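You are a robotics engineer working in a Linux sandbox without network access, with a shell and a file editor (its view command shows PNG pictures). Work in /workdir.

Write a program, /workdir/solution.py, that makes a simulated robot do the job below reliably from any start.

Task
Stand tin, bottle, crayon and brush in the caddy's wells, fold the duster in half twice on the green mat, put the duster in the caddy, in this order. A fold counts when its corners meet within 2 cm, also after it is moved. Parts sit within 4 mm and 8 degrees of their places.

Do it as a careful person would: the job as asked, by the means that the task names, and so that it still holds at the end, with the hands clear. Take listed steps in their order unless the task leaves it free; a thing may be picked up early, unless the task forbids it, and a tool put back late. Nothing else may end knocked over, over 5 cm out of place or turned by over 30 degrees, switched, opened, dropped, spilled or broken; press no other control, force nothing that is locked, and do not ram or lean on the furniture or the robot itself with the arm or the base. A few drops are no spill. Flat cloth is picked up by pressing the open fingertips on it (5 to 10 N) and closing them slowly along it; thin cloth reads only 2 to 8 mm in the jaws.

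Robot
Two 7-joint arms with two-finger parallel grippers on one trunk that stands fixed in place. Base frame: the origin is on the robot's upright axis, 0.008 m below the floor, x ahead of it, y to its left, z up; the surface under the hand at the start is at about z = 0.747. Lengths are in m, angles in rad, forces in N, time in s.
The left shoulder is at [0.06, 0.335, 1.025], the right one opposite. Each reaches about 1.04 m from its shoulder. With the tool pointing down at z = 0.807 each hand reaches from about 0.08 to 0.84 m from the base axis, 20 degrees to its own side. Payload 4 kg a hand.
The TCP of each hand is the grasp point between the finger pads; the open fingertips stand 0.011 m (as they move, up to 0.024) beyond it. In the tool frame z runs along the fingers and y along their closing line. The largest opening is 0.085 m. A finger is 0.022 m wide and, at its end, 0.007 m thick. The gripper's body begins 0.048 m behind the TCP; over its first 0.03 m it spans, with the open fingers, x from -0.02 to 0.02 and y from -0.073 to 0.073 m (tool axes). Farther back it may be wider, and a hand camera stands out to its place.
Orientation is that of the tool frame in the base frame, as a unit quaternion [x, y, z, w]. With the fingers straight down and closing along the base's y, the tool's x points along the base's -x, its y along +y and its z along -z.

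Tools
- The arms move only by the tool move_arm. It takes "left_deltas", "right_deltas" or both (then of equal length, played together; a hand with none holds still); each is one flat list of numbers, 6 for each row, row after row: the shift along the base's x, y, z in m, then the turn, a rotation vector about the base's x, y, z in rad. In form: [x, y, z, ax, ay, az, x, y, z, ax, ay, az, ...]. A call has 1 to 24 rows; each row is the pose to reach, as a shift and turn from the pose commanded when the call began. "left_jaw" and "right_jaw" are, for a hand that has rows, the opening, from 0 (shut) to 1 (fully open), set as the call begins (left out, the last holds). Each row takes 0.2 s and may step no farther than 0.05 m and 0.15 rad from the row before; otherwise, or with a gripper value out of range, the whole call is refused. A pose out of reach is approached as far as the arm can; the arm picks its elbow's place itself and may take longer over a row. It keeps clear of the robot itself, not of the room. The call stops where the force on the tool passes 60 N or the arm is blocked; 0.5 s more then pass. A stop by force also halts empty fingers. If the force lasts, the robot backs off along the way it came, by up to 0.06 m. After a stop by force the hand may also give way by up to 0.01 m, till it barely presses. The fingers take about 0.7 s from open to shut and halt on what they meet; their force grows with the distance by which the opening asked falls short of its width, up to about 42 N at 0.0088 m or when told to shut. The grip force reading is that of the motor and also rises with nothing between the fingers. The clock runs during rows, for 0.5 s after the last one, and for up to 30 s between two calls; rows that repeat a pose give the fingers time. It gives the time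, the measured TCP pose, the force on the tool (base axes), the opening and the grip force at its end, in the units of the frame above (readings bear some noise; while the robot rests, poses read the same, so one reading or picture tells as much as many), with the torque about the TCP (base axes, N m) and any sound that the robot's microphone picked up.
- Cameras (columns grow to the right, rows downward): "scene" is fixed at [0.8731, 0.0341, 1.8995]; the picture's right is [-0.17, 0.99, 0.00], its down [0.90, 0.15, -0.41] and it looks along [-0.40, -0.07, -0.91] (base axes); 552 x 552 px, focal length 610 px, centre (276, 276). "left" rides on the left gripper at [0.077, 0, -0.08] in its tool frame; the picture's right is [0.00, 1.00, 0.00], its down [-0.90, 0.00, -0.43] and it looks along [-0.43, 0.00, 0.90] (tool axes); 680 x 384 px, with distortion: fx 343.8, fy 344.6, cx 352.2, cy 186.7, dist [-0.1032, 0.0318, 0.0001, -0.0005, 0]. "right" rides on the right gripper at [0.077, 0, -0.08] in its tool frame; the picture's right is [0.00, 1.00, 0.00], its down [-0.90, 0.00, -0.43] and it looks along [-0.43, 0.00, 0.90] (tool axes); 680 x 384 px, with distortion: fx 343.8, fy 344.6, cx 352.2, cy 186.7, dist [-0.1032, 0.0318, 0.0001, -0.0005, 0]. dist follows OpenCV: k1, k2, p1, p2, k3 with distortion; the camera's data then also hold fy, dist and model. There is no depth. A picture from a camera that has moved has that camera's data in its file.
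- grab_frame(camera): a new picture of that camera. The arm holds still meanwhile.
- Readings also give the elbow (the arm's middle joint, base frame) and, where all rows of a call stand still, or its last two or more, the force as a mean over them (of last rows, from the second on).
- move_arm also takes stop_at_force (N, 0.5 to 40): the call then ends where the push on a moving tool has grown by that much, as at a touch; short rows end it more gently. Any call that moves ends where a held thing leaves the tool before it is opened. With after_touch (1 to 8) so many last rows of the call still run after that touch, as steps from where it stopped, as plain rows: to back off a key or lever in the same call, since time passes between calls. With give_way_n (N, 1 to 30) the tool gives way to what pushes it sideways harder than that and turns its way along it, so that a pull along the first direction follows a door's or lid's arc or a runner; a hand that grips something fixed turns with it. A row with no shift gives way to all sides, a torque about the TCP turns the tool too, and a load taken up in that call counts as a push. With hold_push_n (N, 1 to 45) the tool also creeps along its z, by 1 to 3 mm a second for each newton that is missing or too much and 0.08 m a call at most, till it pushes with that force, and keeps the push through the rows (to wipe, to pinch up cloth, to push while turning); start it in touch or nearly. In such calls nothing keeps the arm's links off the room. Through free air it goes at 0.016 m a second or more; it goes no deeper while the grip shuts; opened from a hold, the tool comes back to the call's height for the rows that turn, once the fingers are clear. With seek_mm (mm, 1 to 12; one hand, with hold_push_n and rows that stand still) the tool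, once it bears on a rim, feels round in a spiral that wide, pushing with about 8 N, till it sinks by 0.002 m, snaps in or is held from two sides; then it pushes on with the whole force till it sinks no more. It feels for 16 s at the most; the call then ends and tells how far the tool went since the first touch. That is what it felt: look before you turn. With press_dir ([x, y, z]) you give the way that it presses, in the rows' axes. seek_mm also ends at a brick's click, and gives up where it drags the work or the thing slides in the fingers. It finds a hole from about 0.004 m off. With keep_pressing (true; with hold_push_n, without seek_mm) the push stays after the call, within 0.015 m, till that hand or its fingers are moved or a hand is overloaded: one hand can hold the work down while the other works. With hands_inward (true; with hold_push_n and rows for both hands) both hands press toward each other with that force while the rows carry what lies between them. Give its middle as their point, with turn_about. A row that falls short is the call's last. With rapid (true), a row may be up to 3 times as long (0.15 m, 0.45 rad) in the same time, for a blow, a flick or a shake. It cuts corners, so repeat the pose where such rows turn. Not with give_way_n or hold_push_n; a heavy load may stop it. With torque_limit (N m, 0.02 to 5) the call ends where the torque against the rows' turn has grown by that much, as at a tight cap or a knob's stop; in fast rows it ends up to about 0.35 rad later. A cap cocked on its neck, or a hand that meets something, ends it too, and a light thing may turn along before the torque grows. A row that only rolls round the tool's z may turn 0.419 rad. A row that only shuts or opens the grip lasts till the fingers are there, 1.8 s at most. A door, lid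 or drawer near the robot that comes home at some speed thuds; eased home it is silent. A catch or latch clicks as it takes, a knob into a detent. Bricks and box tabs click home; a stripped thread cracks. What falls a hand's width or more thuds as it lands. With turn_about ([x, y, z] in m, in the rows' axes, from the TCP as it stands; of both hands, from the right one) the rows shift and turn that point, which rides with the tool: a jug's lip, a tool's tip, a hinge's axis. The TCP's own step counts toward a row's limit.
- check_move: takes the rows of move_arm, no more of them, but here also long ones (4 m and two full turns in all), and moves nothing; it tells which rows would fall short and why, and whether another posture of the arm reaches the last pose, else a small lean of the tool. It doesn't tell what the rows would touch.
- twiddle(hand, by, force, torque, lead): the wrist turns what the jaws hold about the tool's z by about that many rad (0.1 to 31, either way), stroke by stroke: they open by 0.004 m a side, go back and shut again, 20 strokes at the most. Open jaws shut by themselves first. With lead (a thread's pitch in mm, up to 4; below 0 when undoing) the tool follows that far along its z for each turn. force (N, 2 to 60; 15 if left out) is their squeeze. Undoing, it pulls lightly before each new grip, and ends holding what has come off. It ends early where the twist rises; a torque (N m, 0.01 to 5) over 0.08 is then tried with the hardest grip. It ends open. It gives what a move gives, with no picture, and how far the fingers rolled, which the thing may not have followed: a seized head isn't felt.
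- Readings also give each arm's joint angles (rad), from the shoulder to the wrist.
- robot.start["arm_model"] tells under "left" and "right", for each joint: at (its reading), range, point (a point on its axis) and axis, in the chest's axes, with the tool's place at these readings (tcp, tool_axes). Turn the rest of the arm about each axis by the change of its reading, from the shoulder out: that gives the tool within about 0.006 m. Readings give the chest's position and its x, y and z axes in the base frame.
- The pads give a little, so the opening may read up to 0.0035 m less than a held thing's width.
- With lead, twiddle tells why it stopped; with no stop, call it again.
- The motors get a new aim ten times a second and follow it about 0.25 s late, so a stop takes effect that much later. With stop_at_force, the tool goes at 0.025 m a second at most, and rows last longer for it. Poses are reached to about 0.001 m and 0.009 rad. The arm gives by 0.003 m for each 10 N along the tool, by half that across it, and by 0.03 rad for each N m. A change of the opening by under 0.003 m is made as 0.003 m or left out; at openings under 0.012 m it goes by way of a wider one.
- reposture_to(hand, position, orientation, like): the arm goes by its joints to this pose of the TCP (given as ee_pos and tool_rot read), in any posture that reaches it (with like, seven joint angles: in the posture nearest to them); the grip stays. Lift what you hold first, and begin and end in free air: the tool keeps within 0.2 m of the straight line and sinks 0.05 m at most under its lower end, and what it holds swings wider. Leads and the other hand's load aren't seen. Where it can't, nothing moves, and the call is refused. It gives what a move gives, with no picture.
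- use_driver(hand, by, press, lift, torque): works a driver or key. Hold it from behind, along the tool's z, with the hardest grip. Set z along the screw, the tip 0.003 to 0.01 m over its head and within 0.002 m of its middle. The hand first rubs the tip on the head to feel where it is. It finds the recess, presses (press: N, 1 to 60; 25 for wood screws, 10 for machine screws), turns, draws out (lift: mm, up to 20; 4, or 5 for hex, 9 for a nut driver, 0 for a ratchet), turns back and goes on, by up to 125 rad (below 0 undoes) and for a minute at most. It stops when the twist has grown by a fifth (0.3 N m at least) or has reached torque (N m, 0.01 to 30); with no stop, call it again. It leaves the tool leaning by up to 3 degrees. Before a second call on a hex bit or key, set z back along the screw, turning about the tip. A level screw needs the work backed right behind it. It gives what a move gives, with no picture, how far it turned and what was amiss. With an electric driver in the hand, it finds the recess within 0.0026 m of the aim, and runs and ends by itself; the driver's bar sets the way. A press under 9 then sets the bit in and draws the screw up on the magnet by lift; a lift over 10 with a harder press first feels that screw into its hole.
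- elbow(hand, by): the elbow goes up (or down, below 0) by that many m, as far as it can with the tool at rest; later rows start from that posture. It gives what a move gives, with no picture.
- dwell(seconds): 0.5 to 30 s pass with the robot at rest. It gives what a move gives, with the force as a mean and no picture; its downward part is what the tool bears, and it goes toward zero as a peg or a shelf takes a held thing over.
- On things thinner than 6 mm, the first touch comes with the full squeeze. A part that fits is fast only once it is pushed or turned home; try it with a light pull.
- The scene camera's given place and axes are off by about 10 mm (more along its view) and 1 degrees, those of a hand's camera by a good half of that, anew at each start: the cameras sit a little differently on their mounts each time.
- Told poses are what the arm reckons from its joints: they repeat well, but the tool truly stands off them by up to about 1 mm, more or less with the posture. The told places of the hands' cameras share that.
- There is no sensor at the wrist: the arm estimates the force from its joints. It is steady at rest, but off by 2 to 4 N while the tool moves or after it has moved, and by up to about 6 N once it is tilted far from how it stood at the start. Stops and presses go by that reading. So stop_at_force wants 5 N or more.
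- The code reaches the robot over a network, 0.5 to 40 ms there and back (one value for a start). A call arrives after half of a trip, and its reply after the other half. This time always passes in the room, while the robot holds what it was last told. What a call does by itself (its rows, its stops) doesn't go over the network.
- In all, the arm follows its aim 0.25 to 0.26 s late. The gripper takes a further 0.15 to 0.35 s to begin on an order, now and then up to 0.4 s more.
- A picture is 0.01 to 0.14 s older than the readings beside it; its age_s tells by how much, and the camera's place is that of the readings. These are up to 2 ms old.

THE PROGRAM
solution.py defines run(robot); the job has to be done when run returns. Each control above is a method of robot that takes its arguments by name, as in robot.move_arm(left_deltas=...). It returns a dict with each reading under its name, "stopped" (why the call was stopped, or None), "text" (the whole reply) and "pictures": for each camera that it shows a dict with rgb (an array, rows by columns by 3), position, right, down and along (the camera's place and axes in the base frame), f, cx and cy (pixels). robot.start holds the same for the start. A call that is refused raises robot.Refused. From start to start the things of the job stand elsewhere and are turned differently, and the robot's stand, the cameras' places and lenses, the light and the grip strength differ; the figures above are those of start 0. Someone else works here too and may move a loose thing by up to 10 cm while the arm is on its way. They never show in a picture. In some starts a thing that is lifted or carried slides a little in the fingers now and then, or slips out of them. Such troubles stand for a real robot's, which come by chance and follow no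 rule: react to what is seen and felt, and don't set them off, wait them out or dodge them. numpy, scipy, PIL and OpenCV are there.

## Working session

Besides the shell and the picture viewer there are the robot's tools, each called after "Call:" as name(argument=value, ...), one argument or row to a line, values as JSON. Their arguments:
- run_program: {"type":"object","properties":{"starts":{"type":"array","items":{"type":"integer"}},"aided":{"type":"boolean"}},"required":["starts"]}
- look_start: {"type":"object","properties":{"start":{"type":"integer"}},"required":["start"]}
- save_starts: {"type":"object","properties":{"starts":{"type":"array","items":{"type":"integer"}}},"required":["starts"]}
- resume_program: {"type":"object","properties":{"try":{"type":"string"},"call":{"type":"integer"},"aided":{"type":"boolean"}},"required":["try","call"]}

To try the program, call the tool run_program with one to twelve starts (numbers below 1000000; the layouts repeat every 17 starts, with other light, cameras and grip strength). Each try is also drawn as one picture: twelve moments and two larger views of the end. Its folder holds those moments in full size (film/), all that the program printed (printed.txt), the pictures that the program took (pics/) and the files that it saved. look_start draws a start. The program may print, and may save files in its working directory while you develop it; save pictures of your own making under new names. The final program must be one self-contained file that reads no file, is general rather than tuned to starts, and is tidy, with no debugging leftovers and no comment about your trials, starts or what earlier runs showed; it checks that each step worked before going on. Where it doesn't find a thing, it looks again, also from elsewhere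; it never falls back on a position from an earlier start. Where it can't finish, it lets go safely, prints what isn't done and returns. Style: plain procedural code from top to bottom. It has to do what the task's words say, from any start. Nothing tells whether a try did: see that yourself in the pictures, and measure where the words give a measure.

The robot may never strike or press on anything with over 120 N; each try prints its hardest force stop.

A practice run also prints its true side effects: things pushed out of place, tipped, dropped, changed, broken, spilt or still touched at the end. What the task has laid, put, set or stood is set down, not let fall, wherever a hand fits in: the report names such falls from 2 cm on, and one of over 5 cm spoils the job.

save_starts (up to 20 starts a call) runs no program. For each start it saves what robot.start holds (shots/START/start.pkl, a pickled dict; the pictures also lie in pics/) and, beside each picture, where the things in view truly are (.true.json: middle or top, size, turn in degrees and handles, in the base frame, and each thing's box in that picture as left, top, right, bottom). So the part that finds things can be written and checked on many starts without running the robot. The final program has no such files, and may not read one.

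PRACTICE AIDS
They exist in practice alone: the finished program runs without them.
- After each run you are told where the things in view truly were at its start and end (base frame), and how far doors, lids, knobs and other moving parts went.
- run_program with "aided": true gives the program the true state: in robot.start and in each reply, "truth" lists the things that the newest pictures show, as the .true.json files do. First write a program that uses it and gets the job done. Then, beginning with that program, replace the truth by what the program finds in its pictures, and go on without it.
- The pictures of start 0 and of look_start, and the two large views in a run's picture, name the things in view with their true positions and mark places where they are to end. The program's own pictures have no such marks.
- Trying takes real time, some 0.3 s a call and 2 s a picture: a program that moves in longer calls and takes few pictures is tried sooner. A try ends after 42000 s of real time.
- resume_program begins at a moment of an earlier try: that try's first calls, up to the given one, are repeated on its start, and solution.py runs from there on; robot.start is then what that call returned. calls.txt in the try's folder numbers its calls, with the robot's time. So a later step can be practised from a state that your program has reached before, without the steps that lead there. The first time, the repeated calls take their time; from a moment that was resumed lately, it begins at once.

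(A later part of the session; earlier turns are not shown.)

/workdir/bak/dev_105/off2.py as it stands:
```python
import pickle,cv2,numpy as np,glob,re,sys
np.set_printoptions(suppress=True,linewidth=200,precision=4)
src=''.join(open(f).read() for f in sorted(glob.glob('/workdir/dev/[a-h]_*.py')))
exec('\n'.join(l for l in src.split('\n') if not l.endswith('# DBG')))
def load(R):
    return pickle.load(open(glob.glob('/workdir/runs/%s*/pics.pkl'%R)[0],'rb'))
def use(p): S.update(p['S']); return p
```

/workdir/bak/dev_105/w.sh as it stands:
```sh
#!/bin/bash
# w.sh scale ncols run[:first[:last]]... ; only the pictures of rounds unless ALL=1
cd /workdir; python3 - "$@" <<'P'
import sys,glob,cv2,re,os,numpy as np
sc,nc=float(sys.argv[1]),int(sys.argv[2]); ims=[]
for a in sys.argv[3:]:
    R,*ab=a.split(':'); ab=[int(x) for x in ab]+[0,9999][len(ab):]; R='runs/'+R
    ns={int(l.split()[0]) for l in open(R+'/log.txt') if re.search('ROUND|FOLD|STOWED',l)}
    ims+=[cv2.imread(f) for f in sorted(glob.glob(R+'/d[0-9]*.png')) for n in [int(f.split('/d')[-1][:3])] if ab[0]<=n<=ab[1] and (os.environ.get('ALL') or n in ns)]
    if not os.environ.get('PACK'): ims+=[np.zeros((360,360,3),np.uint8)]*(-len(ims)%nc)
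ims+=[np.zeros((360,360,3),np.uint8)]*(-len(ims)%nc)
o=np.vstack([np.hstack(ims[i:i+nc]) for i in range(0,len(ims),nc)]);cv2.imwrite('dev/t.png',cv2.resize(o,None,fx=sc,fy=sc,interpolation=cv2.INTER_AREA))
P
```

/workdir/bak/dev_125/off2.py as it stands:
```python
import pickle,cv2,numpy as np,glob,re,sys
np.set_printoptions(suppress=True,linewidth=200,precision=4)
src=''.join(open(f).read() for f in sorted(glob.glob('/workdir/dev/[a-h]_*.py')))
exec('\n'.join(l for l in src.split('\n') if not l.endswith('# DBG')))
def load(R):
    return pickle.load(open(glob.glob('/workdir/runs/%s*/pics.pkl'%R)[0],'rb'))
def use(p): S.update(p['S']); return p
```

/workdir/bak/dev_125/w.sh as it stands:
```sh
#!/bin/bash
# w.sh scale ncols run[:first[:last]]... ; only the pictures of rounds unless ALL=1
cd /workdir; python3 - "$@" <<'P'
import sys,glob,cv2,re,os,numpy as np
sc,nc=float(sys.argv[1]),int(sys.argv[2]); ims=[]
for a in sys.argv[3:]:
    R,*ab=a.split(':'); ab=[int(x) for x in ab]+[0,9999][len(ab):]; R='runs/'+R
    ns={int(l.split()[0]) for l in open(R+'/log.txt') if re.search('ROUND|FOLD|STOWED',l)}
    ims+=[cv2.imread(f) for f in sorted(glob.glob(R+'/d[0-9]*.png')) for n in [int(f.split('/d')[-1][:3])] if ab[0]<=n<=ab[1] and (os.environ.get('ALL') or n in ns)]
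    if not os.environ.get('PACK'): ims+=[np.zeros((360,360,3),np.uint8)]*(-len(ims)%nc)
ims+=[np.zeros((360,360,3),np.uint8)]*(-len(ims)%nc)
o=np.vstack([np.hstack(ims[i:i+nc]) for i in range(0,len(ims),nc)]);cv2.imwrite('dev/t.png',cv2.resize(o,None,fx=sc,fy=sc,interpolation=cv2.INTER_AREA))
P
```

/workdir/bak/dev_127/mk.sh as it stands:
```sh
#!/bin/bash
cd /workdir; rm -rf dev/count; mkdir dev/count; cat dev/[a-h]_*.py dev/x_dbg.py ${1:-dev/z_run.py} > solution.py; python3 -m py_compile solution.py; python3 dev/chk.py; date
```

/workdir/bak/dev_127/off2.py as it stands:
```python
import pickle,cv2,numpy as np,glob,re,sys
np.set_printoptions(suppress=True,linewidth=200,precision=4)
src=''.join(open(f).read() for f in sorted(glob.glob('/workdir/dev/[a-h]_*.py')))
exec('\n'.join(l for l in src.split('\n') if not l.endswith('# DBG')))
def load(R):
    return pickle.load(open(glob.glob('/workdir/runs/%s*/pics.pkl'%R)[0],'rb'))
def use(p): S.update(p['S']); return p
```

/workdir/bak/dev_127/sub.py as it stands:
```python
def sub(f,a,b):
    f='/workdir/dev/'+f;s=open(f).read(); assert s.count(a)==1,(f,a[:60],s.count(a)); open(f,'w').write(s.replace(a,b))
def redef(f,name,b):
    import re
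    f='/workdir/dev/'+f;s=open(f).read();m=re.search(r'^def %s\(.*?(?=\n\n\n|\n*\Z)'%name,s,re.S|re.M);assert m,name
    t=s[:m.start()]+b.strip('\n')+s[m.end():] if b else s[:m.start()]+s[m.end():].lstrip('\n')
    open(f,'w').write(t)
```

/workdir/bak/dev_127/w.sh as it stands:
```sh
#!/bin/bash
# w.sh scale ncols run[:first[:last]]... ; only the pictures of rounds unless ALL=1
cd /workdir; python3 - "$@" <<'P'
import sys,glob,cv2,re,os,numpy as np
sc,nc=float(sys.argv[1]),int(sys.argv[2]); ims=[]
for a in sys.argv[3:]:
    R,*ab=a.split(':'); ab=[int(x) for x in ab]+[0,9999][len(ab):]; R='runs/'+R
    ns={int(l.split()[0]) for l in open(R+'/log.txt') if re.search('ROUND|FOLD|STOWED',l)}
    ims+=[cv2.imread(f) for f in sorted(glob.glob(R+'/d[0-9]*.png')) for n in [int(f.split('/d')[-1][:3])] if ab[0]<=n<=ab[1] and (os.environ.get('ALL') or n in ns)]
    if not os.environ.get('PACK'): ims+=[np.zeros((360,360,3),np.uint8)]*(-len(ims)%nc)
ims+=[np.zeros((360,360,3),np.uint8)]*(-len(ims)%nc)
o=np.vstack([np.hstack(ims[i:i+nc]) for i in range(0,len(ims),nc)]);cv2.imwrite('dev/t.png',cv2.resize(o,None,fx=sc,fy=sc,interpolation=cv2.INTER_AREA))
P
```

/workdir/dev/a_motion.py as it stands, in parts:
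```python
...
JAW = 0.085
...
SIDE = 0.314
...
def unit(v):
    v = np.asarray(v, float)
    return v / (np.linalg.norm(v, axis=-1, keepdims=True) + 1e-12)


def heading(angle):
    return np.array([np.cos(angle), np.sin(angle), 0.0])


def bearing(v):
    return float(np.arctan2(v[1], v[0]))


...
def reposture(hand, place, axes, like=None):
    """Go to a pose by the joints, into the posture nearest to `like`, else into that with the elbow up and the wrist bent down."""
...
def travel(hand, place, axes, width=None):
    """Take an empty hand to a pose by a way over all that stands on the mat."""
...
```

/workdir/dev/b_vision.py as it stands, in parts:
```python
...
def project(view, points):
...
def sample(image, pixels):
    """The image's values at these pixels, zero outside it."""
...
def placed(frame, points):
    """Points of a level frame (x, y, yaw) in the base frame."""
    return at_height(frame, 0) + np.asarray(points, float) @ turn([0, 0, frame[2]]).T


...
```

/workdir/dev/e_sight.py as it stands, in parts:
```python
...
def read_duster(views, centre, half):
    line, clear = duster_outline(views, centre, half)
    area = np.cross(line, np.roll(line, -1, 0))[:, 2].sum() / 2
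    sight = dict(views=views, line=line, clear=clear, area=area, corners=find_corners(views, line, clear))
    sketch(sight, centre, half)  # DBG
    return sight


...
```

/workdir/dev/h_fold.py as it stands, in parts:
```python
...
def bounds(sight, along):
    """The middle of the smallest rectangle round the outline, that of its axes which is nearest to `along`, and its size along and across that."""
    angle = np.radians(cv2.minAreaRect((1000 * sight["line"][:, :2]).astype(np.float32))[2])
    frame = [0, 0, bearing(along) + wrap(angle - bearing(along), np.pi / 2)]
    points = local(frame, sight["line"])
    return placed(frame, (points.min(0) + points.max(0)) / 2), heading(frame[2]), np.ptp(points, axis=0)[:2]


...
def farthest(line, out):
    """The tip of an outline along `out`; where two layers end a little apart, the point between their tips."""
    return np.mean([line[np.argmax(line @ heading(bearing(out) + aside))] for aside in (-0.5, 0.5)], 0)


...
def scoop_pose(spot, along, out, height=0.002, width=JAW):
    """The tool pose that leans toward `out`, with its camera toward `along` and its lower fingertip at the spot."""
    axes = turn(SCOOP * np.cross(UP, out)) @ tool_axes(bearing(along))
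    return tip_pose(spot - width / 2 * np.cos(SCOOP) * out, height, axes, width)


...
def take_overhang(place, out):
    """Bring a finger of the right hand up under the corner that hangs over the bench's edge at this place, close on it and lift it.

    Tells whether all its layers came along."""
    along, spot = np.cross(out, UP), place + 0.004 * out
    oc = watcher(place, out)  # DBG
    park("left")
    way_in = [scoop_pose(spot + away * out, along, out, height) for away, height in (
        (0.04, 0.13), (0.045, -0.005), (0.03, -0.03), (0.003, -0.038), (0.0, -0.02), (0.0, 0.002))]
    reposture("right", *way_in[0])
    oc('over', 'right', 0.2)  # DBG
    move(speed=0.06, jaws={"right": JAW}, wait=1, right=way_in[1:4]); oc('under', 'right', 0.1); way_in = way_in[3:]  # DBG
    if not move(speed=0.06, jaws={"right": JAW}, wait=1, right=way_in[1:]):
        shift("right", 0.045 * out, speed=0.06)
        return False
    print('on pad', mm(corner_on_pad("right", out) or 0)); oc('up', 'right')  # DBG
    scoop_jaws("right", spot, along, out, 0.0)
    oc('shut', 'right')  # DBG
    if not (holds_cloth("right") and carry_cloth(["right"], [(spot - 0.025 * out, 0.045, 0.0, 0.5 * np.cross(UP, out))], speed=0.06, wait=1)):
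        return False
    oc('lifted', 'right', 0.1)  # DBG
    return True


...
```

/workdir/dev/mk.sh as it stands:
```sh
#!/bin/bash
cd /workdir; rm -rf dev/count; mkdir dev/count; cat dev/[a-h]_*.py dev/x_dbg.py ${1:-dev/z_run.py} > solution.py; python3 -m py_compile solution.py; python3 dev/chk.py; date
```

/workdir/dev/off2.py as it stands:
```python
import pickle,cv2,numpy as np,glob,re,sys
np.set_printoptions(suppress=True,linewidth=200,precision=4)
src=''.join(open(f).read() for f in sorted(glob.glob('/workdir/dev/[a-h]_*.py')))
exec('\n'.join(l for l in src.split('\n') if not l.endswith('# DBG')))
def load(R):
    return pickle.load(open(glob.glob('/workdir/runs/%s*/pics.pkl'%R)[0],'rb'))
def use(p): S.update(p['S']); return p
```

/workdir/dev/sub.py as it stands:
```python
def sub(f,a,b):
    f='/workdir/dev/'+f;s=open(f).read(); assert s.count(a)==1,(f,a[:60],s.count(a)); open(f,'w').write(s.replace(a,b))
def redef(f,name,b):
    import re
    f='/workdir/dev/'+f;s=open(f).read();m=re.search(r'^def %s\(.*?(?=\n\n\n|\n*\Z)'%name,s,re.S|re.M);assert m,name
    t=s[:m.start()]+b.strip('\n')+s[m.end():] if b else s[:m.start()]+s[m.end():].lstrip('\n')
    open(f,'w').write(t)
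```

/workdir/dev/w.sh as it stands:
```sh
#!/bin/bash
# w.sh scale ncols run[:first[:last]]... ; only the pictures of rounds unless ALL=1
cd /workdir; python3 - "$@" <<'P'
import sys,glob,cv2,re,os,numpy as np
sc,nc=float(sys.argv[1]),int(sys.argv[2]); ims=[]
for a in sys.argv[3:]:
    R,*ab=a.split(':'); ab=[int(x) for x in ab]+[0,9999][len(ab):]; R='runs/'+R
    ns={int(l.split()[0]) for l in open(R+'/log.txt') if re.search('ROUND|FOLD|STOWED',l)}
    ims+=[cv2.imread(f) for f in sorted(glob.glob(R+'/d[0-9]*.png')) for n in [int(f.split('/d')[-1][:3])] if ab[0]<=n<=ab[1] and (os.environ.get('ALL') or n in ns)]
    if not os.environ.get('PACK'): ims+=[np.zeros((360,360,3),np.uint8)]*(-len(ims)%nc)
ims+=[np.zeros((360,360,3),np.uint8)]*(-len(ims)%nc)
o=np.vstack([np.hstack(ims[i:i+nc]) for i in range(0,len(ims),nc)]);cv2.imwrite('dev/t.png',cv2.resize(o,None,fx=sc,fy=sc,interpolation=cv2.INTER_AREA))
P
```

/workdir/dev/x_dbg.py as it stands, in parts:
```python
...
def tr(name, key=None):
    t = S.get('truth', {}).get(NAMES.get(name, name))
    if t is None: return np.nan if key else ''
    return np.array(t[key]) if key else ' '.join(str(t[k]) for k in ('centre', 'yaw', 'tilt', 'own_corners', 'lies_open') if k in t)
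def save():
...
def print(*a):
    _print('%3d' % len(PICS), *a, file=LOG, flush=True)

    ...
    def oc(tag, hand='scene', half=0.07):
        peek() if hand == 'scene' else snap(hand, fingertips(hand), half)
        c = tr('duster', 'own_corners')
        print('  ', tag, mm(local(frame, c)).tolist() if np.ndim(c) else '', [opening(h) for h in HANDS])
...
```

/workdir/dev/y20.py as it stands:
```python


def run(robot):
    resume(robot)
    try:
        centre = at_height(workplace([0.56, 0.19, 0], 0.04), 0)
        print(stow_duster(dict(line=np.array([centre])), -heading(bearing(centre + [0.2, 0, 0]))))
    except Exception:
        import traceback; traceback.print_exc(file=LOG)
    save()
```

```bash
cd /workdir; cat runs/128*/log.txt | cut -c1-900; ls runs/128*/pics
```

```text
  0   !reposture refused it found no way there; nothing moved
  0 gains right [1. 1. 1.]
  2 gains scene [1.02 1.02 1.  ]
  3 0.2 right hand would fall short: row 11, 12, 13, 14, 15, 16, 17, 18 (row 11: the arm would meet the robot's body; short by 0.007 m and 0.0 rad; no clear posture reaches the last pose from here)
  3 0.22 right hand would fall short: row 11, 12, 13, 14, 15, 16, 17, 18 (row 11: the arm would meet the robot's body; short by 0.004 m and 0.0 rad; no clear posture reaches the last pose from here; it does with the tool turned by [0.0, 0.524, 0.0] rad about the base axes)
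  3 0.24 right hand would fall short: row 17, 18 (row 17: the arm would meet the robot's body; short by 0.007 m and 0.0 rad; no clear posture reaches the last pose from here; it does with the tool turned by [0.0, 0.262, 0.0] rad about the base axes)
  3 0.26 every row is in reach
  3 h 0.01 True [ 0 -1  0] 13.3 right [0.2473, 0.1495, 0.8] F [-0.1, 0.9, 0.6] w 0.0853 gf 0.0 q [1.6, 0.9, -0.1, 1.8, 1.1, 0.9, -0.9] 
  4 h 0.0 True [0 1 0] 14.8 right [0.2478, 0.1507, 0.7903] F [-0.9, 0.7, 0.0] w 0.0853 gf 0.1 q [1.6, 0.9, -0.1, 1.7, 1.1, 0.9, -0.9] 
  5 h -0.01 True [0 0 0] 16.4 right [0.2473, 0.1496, 0.7795] F [0.9, 0.3, 0.6] w 0.0853 gf 0.1 q [1.6, 0.9, -0.1, 1.7, 1.1, 0.9, -0.9] 
  6 h -0.02 True [0 0 0] 17.7 right [0.2478, 0.1503, 0.7699] F [-0.5, 0.4, -0.6] w 0.0853 gf 0.1 q [1.6, 0.9, -0.1, 1.7, 1.1, 0.9, -1.0] 
  7 h -0.03 True [0 0 0] 19.2 right [0.2475, 0.1496, 0.7595] F [1.0, 0.8, -0.2] w 0.0853 gf 0.1 q [1.6, 1.0, -0.1, 1.7, 1.1, 0.9, -1.0] 
  8   !short [0.248 0.15  0.75 ] 20.0 right [0.2475, 0.1496, 0.7596] F [0.9, 0.9, -0.1] w 0.0853 gf 0.0 q [1.6, 1.0, -0.1, 1.7, 1.1, 0.9, -1.0] ["right hand out of reach, approached as far as the arm can: row 1 (row 1: the arm would meet the robot's body; short by 0.004 m and 0.0 rad)"]
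  8 h -0.04 False [ 0  0 10] 20.0 right [0.2475, 0.1496, 0.7596] F [0.9, 0.9, -0.1] w 0.0853 gf 0.0 q [1.6, 1.0, -0.1, 1.7, 1.1, 0.9, -1.0] ["right hand out of reach, approached as far as the arm can: row 1 (row 1: the arm would meet the robot's body; short by 0.004 m and 0.0 rad)"]
000_left.json
000_left.png
000_right.json
000_right.png
000_scene.json
000_scene.png
004_right.json
004_right.png
006_right.json
006_right.png
007_scene.json
007_scene.png
013_right.json
013_right.png
015_right.json
015_right.png
018_right.json
018_right.png
020_right.json
020_right.png
022_right.json
022_right.png
024_right.json
024_right.png
025_scene.json
025_scene.png
```

```bash
cd /workdir; cat > /tmp/p.py <<'E'
import sys; sys.path.insert(0,'/workdir/dev')
from sub import *
sub('h_fold.py','''    reposture("right", *way_in[0])
    oc('over\'''','''    reposture("right", *scoop_pose(spot - 0.16 * out, along, out, 0.18))
    travel("right", *way_in[0], JAW)
    oc('over\'''')
E
python3 /tmp/p.py; dev/mk.sh dev/y20.py
```

```text
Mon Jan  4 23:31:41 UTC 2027
```

Call:
resume_program(
  try="125_start179",
  call=266,
  aided=true,
)

```text
start 179: the program ran to its end; ended at 588 s after 63 calls; force stops 0; side effects: none; picture: runs/129_start179/film.png
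truly, at the start (base frame, m): caddy middle [0.65, -0.247, 0.76], turned -83.0 degrees; wax tin middle [0.73, 0.034, 0.761], turned 69.0 degrees; oil bottle middle [0.419, -0.089, 0.786], turned -35.0 degrees; filler crayon middle [0.628, -0.038, 0.78], turned 32.0 degrees; buffing brush middle [0.438, 0.008, 0.763], turned 139.0 degrees; duster middle [0.494, 0.223, 0.762], its own corners [[0.59, 0.293, 0.747], [0.486, 0.231, 0.747], [0.417, 0.109, 0.747], [0.555, 0.178, 0.747]], 26% lying open; green mat top [0.693, 0.015, 0.747], turned 104.0 degrees; caddy top [0.618, -0.251, 0.752], turned 97.0 degrees; scrap tray middle [0.362, 0.435, 0.758], turned -76.0 degrees; drawer pull middle [0.573, -0.579, 0.768], turned -76.0 degrees
truly, at the end (base frame, m): caddy middle [0.65, -0.247, 0.76], turned -83.0 degrees; wax tin middle [0.754, -0.153, 0.773], turned 50.0 degrees; oil bottle middle [0.762, -0.214, 0.798], turned -10.0 degrees; filler crayon middle [0.768, -0.265, 0.792], turned 71.0 degrees; buffing brush middle [0.775, -0.322, 0.775], turned -172.0 degrees; duster middle [0.638, -0.249, 0.755], its own corners [[0.696, -0.334, 0.755], [0.699, -0.335, 0.752], [0.694, -0.337, 0.752], [0.695, -0.33, 0.757]], 26% lying open; green mat top [0.693, 0.015, 0.747], turned 104.0 degrees; caddy top [0.618, -0.251, 0.752], turned 97.0 degrees; short divider middle [0.759, -0.5, 0.762], turned -76.0 degrees; short divider middle [0.769, -0.541, 0.762], turned -76.0 degrees; drawer pull middle [0.573, -0.579, 0.768], turned -76.0 degrees; long divider middle [0.651, -0.585, 0.762], turned -76.0 degrees; drawer side middle [0.78, -0.583, 0.775], turned -76.0 degrees; drawer pull middle [0.587, -0.637, 0.768], turned -76.0 degrees; drawer side middle [0.791, -0.626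, 0.775], turned -76.0 degrees
```

```bash
cd /workdir; grep -v "corner \[" runs/129*/log.txt | cut -c1-250; ALL=1 dev/w.sh 0.9 5 129
```

```text
  2   duster area 0.0251 [0.585, 0.111, 0.75] [[0.672, 0.054, 0.749], [0.676, 0.055, 0.748], [0.673, 0.053, 0.747], [0.667, 0.053, 0.751]] 0.26
  2 FOLD2 [0.162 0.16 ] area 0.254 gaps [4, 7, 3, 5, 2, 9] z [ 2.  1. -0.  4.] [[0, 0, 2], [3, 3, 1], [1, 0, 0], [-4, -3, 4]] [0.581 0.112 0.748] -0.573
  2    goal [0.376 0.145 0.747] -2.318 [0.316 0.08  0.251] [0.304 0.126 0.747]
  2   !stop 497.5 left [0.439, 0.1616, 0.7987] F [-0.4, 0.3, 0.3] w 0.0703 gf 0.1 q [0.2, 0.6, -0.4, 1.9, 0.4, 0.6, 0.8] ['stopped in row 3 (left hand): the held thing left the tool; the commanded pose is now the measured one']
  5   duster area 0.0250 [0.439, 0.16, 0.75] [[0.337, 0.132, 0.749], [0.336, 0.129, 0.748], [0.336, 0.132, 0.747], [0.34, 0.137, 0.751]] 0.26
  5 FOLD2 [0.16 0.16] area 0.254 gaps [3, 7, 3, 6, 2, 9] z [ 2.  1. -0.  4.] [[0, 0, 2], [2, 3, 1], [1, 0, 0], [-4, -4, 4]] [0.441 0.16  0.748] -2.87
  5    goal [0.376 0.144 0.747] -0.022 [ 0.34  -0.012  0.25 ] [0.304 0.126 0.747]
  5   !reposture 533.6 right [0.4781, 0.1705, 0.9688] F [-0.1, 0.5, 0.0] w 0.0852 gf 0.0 q [1.5, 0.6, 0.6, 1.6, 0.5, 0.5, 0.4] 
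  6    over [[33, 0, -3], [34, 3, -8], [34, 0, -9], [30, -2, 1]] [0.0852, 0.0852]
  7    under [[34, 1, 1], [28, 2, -10], [28, 0, -10], [30, -2, 5]] [0.0852, 0.0852]
  8 on pad [16 28]
  9    up [[24, 0, 31], [24, 2, 30], [23, 0, 28], [21, -2, 30]] [0.0852, 0.0852]
 10    shut [[24, 0, 33], [25, 2, 32], [21, 0, 27], [22, -3, 31]] [0.0852, 0.0032]
 11    lifted [[-6, -1, 74], [-6, 2, 73], [-8, -1, 68], [-7, -2, 72]] [0.0852, 0.0032]
 12 FAN [[1, -1, 337], [1, -5, 336], [0, -1, 331], [2, 2, 334]]
 13 LAID 0.0029 gaps [4, 4, 5, 3, 6, 6] z [50. 48. 44. 48.]
 15   duster area 0.0238 [0.638, -0.249, 0.755] [[0.696, -0.334, 0.755], [0.699, -0.335, 0.752], [0.694, -0.337, 0.752], [0.695, -0.33, 0.757]] 0.26
 15 STOWED [0.16  0.155] area 0.242 gaps [4, 8, 5, 4, 4, 8] z [ 8.  5.  5. 10.] 0.11 off [12 14  1] turn -16
 15    own [[0, 0, 8], [3, 1, 5], [0, -4, 5], [-3, 3, 10]]
 15 TrueTraceback (most recent call last):
  File "<stdin>", line 5, in <module>
FileNotFoundError: [Errno 2] No such file or directory: 'runs/129/log.txt'
```

View /workdir/dev/t.png

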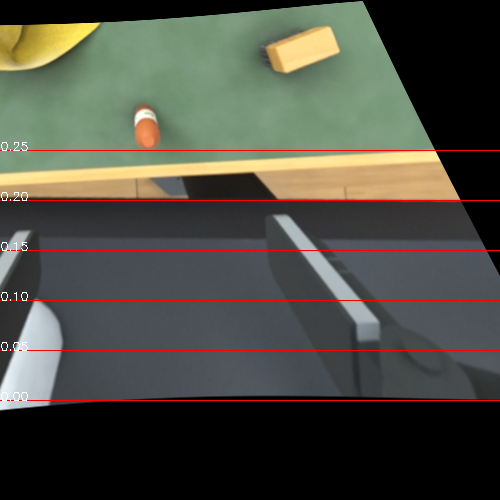

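```bash
cd /workdir; ALL=1 dev/w.sh 0.9 5 129_start179 >/dev/null
```

```text
(no output)
```

View /workdir/dev/t.png

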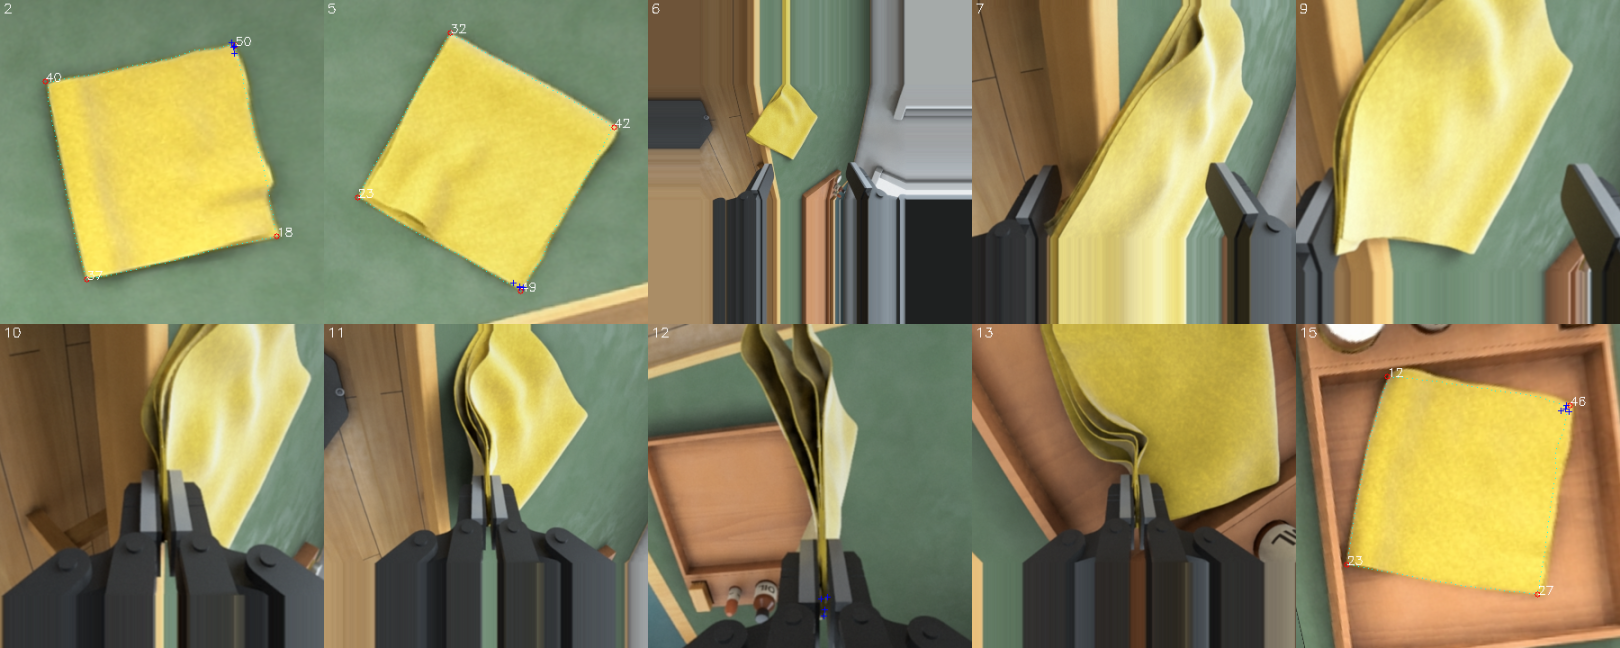

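```bash
cd /workdir; cat > /tmp/e.py <<'E'
exec(open('/workdir/dev/off2.py').read())
rows=[]
for R in sorted(glob.glob('runs/127_*')+glob.glob('runs/125_*')+glob.glob('runs/113_*')):
  P=load(R[5:])
  ks=[int(l.split()[0]) for l in open(R+'/log.txt') if 'FOLD2' in l]
  for k in ks:
        V=P[k-2:k]; use(V[1])
        t=[t for v in V for t in v['truth'] if t['name']=='duster' and 'own_corners' in t]
        if not t: continue
        c=np.array(t[-1]['own_corners']); m=np.array(t[-1]['centre'])
        s=read_duster(V,m,0.25); out=unit((c.mean(0)-m)*[1,1,0])
        mid,side,size=bounds(s,heading(bearing(out)+np.pi/4))
        g=np.linalg.norm(c[:,None]-c,axis=-1).max(); g2=np.linalg.norm((c[:,None]-c)[...,:2],axis=-1).max()
        tip=farthest(s['line'],out)
        fr=[*tip[:2],bearing(side)]
        o=np.arange(-0.075,0.025,0.001); gr=placed(fr,np.stack(np.meshgrid(o,-o[::-1],[0.003],indexing='ij'),-1)[:,:,0])[::-1,::-1]
        ims=[]
        for v in V:
            a=cv2.resize(sample(v['rgb'],project(v,gr)).astype(np.uint8),(120,120)); ims.append(a)
        a=np.vstack(ims); cv2.putText(a,'%d/%d'%(g*1000,g2*1000),(2,14),0,.5,(255,255,255))
        if g<0.06: rows.append((g,g2,R[5:],k,size,s['area']/SIDE**2,a,s['area']/size.prod()))
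  del P
rows.sort(key=lambda r:r[0])
for r in rows: print('%2d %2d'%(r[0]*1000,r[1]*1000),r[2],r[3],(r[4]*1000).round(),'%.3f %.3f'%(r[5],r[7]))
ims=[r[6] for r in rows]; ims+=[ims[0]*0]*(-len(ims)%15)
cv2.imwrite('dev/t.png',np.vstack([np.hstack(ims[i:i+15]) for i in range(0,len(ims),15)])[...,::-1])
E
python3 /tmp/e.py
```

```text
 3  2 125_start174 134 [165. 158.] 0.253 0.953
 4  4 127_start197 70 [164. 158.] 0.254 0.967
 5  5 127_start197 73 [161. 161.] 0.256 0.975
 5  4 125_start171 71 [161. 157.] 0.250 0.968
 6  5 127_start185 156 [162. 161.] 0.256 0.970
 7  5 127_start194 94 [161. 163.] 0.258 0.972
 7  6 127_start198 105 [159. 161.] 0.253 0.974
 7  6 127_start185 153 [161. 160.] 0.254 0.969
 7  7 113_start154 75 [166. 158.] 0.255 0.960
 7  7 127_start184 71 [163. 159.] 0.251 0.956
 7  4 113_start152 76 [163. 159.] 0.255 0.970
 7  5 127_start198 102 [162. 156.] 0.247 0.966
 8  7 127_start184 74 [162. 164.] 0.258 0.956
 9  8 125_start172 127 [163. 154.] 0.244 0.956
 9  8 125_start176 123 [163. 159.] 0.255 0.968
 9  8 127_start189 134 [163. 159.] 0.253 0.968
 9  7 127_start189 137 [161. 161.] 0.256 0.967
 9  9 125_start179 74 [162. 159.] 0.253 0.966
 9  8 125_start173 91 [162. 159.] 0.251 0.960
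10  7 125_start170 124 [163. 155.] 0.247 0.968
10  9 125_start183 96 [162. 160.] 0.252 0.959
11  9 113_start153 106 [164. 156.] 0.248 0.958
12  5 127_start194 91 [163. 158.] 0.250 0.961
12  6 127_start192 72 [166. 153.] 0.243 0.942
12  6 125_start175 71 [165. 158.] 0.252 0.955
12 11 125_start176 134 [166. 159.] 0.255 0.952
12  6 127_start192 75 [161. 162.] 0.256 0.968
12 11 127_start186 106 [166. 159.] 0.254 0.948
13 12 127_start199 73 [167. 162.] 0.263 0.959
14 13 113_start159 92 [160. 156.] 0.242 0.956
14  6 127_start185 71 [162. 160.] 0.250 0.954
14  7 127_start185 74 [160. 161.] 0.253 0.965
14 14 127_start191 70 [163. 158.] 0.252 0.967
14 14 127_start191 73 [159. 164.] 0.258 0.972
14 14 127_start199 70 [168. 161.] 0.259 0.945
15 15 127_start191 76 [161. 164.] 0.258 0.961
15 13 127_start186 103 [163. 158.] 0.247 0.946
16 16 127_start200 180 [164. 155.] 0.247 0.957
18 11 127_start194 178 [159. 162.] 0.250 0.953
18 11 127_start194 175 [163. 160.] 0.254 0.959
19 19 113_start157 66 [164. 162.] 0.253 0.939
20 20 127_start200 70 [171. 160.] 0.261 0.936
20 20 127_start200 73 [167. 165.] 0.262 0.943
24 24 127_start197 86 [168. 162.] 0.252 0.908
24 24 127_start192 88 [161. 165.] 0.246 0.911
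25 25 127_start200 183 [162. 160.] 0.251 0.959
28 27 127_start186 119 [174. 158.] 0.258 0.923
30 30 127_start200 84 [166. 170.] 0.258 0.904
31 31 127_start194 107 [162. 168.] 0.250 0.907
32 32 127_start194 120 [161. 168.] 0.248 0.900
32 29 127_start185 169 [160. 171.] 0.251 0.906
33 33 127_start200 196 [159. 176.] 0.259 0.911
35 35 127_start189 150 [174. 164.] 0.260 0.901
38 38 127_start185 87 [165. 162.] 0.248 0.913
45 45 127_start185 100 [163. 160.] 0.232 0.876
48 46 127_start197 99 [179. 166.] 0.265 0.878
```

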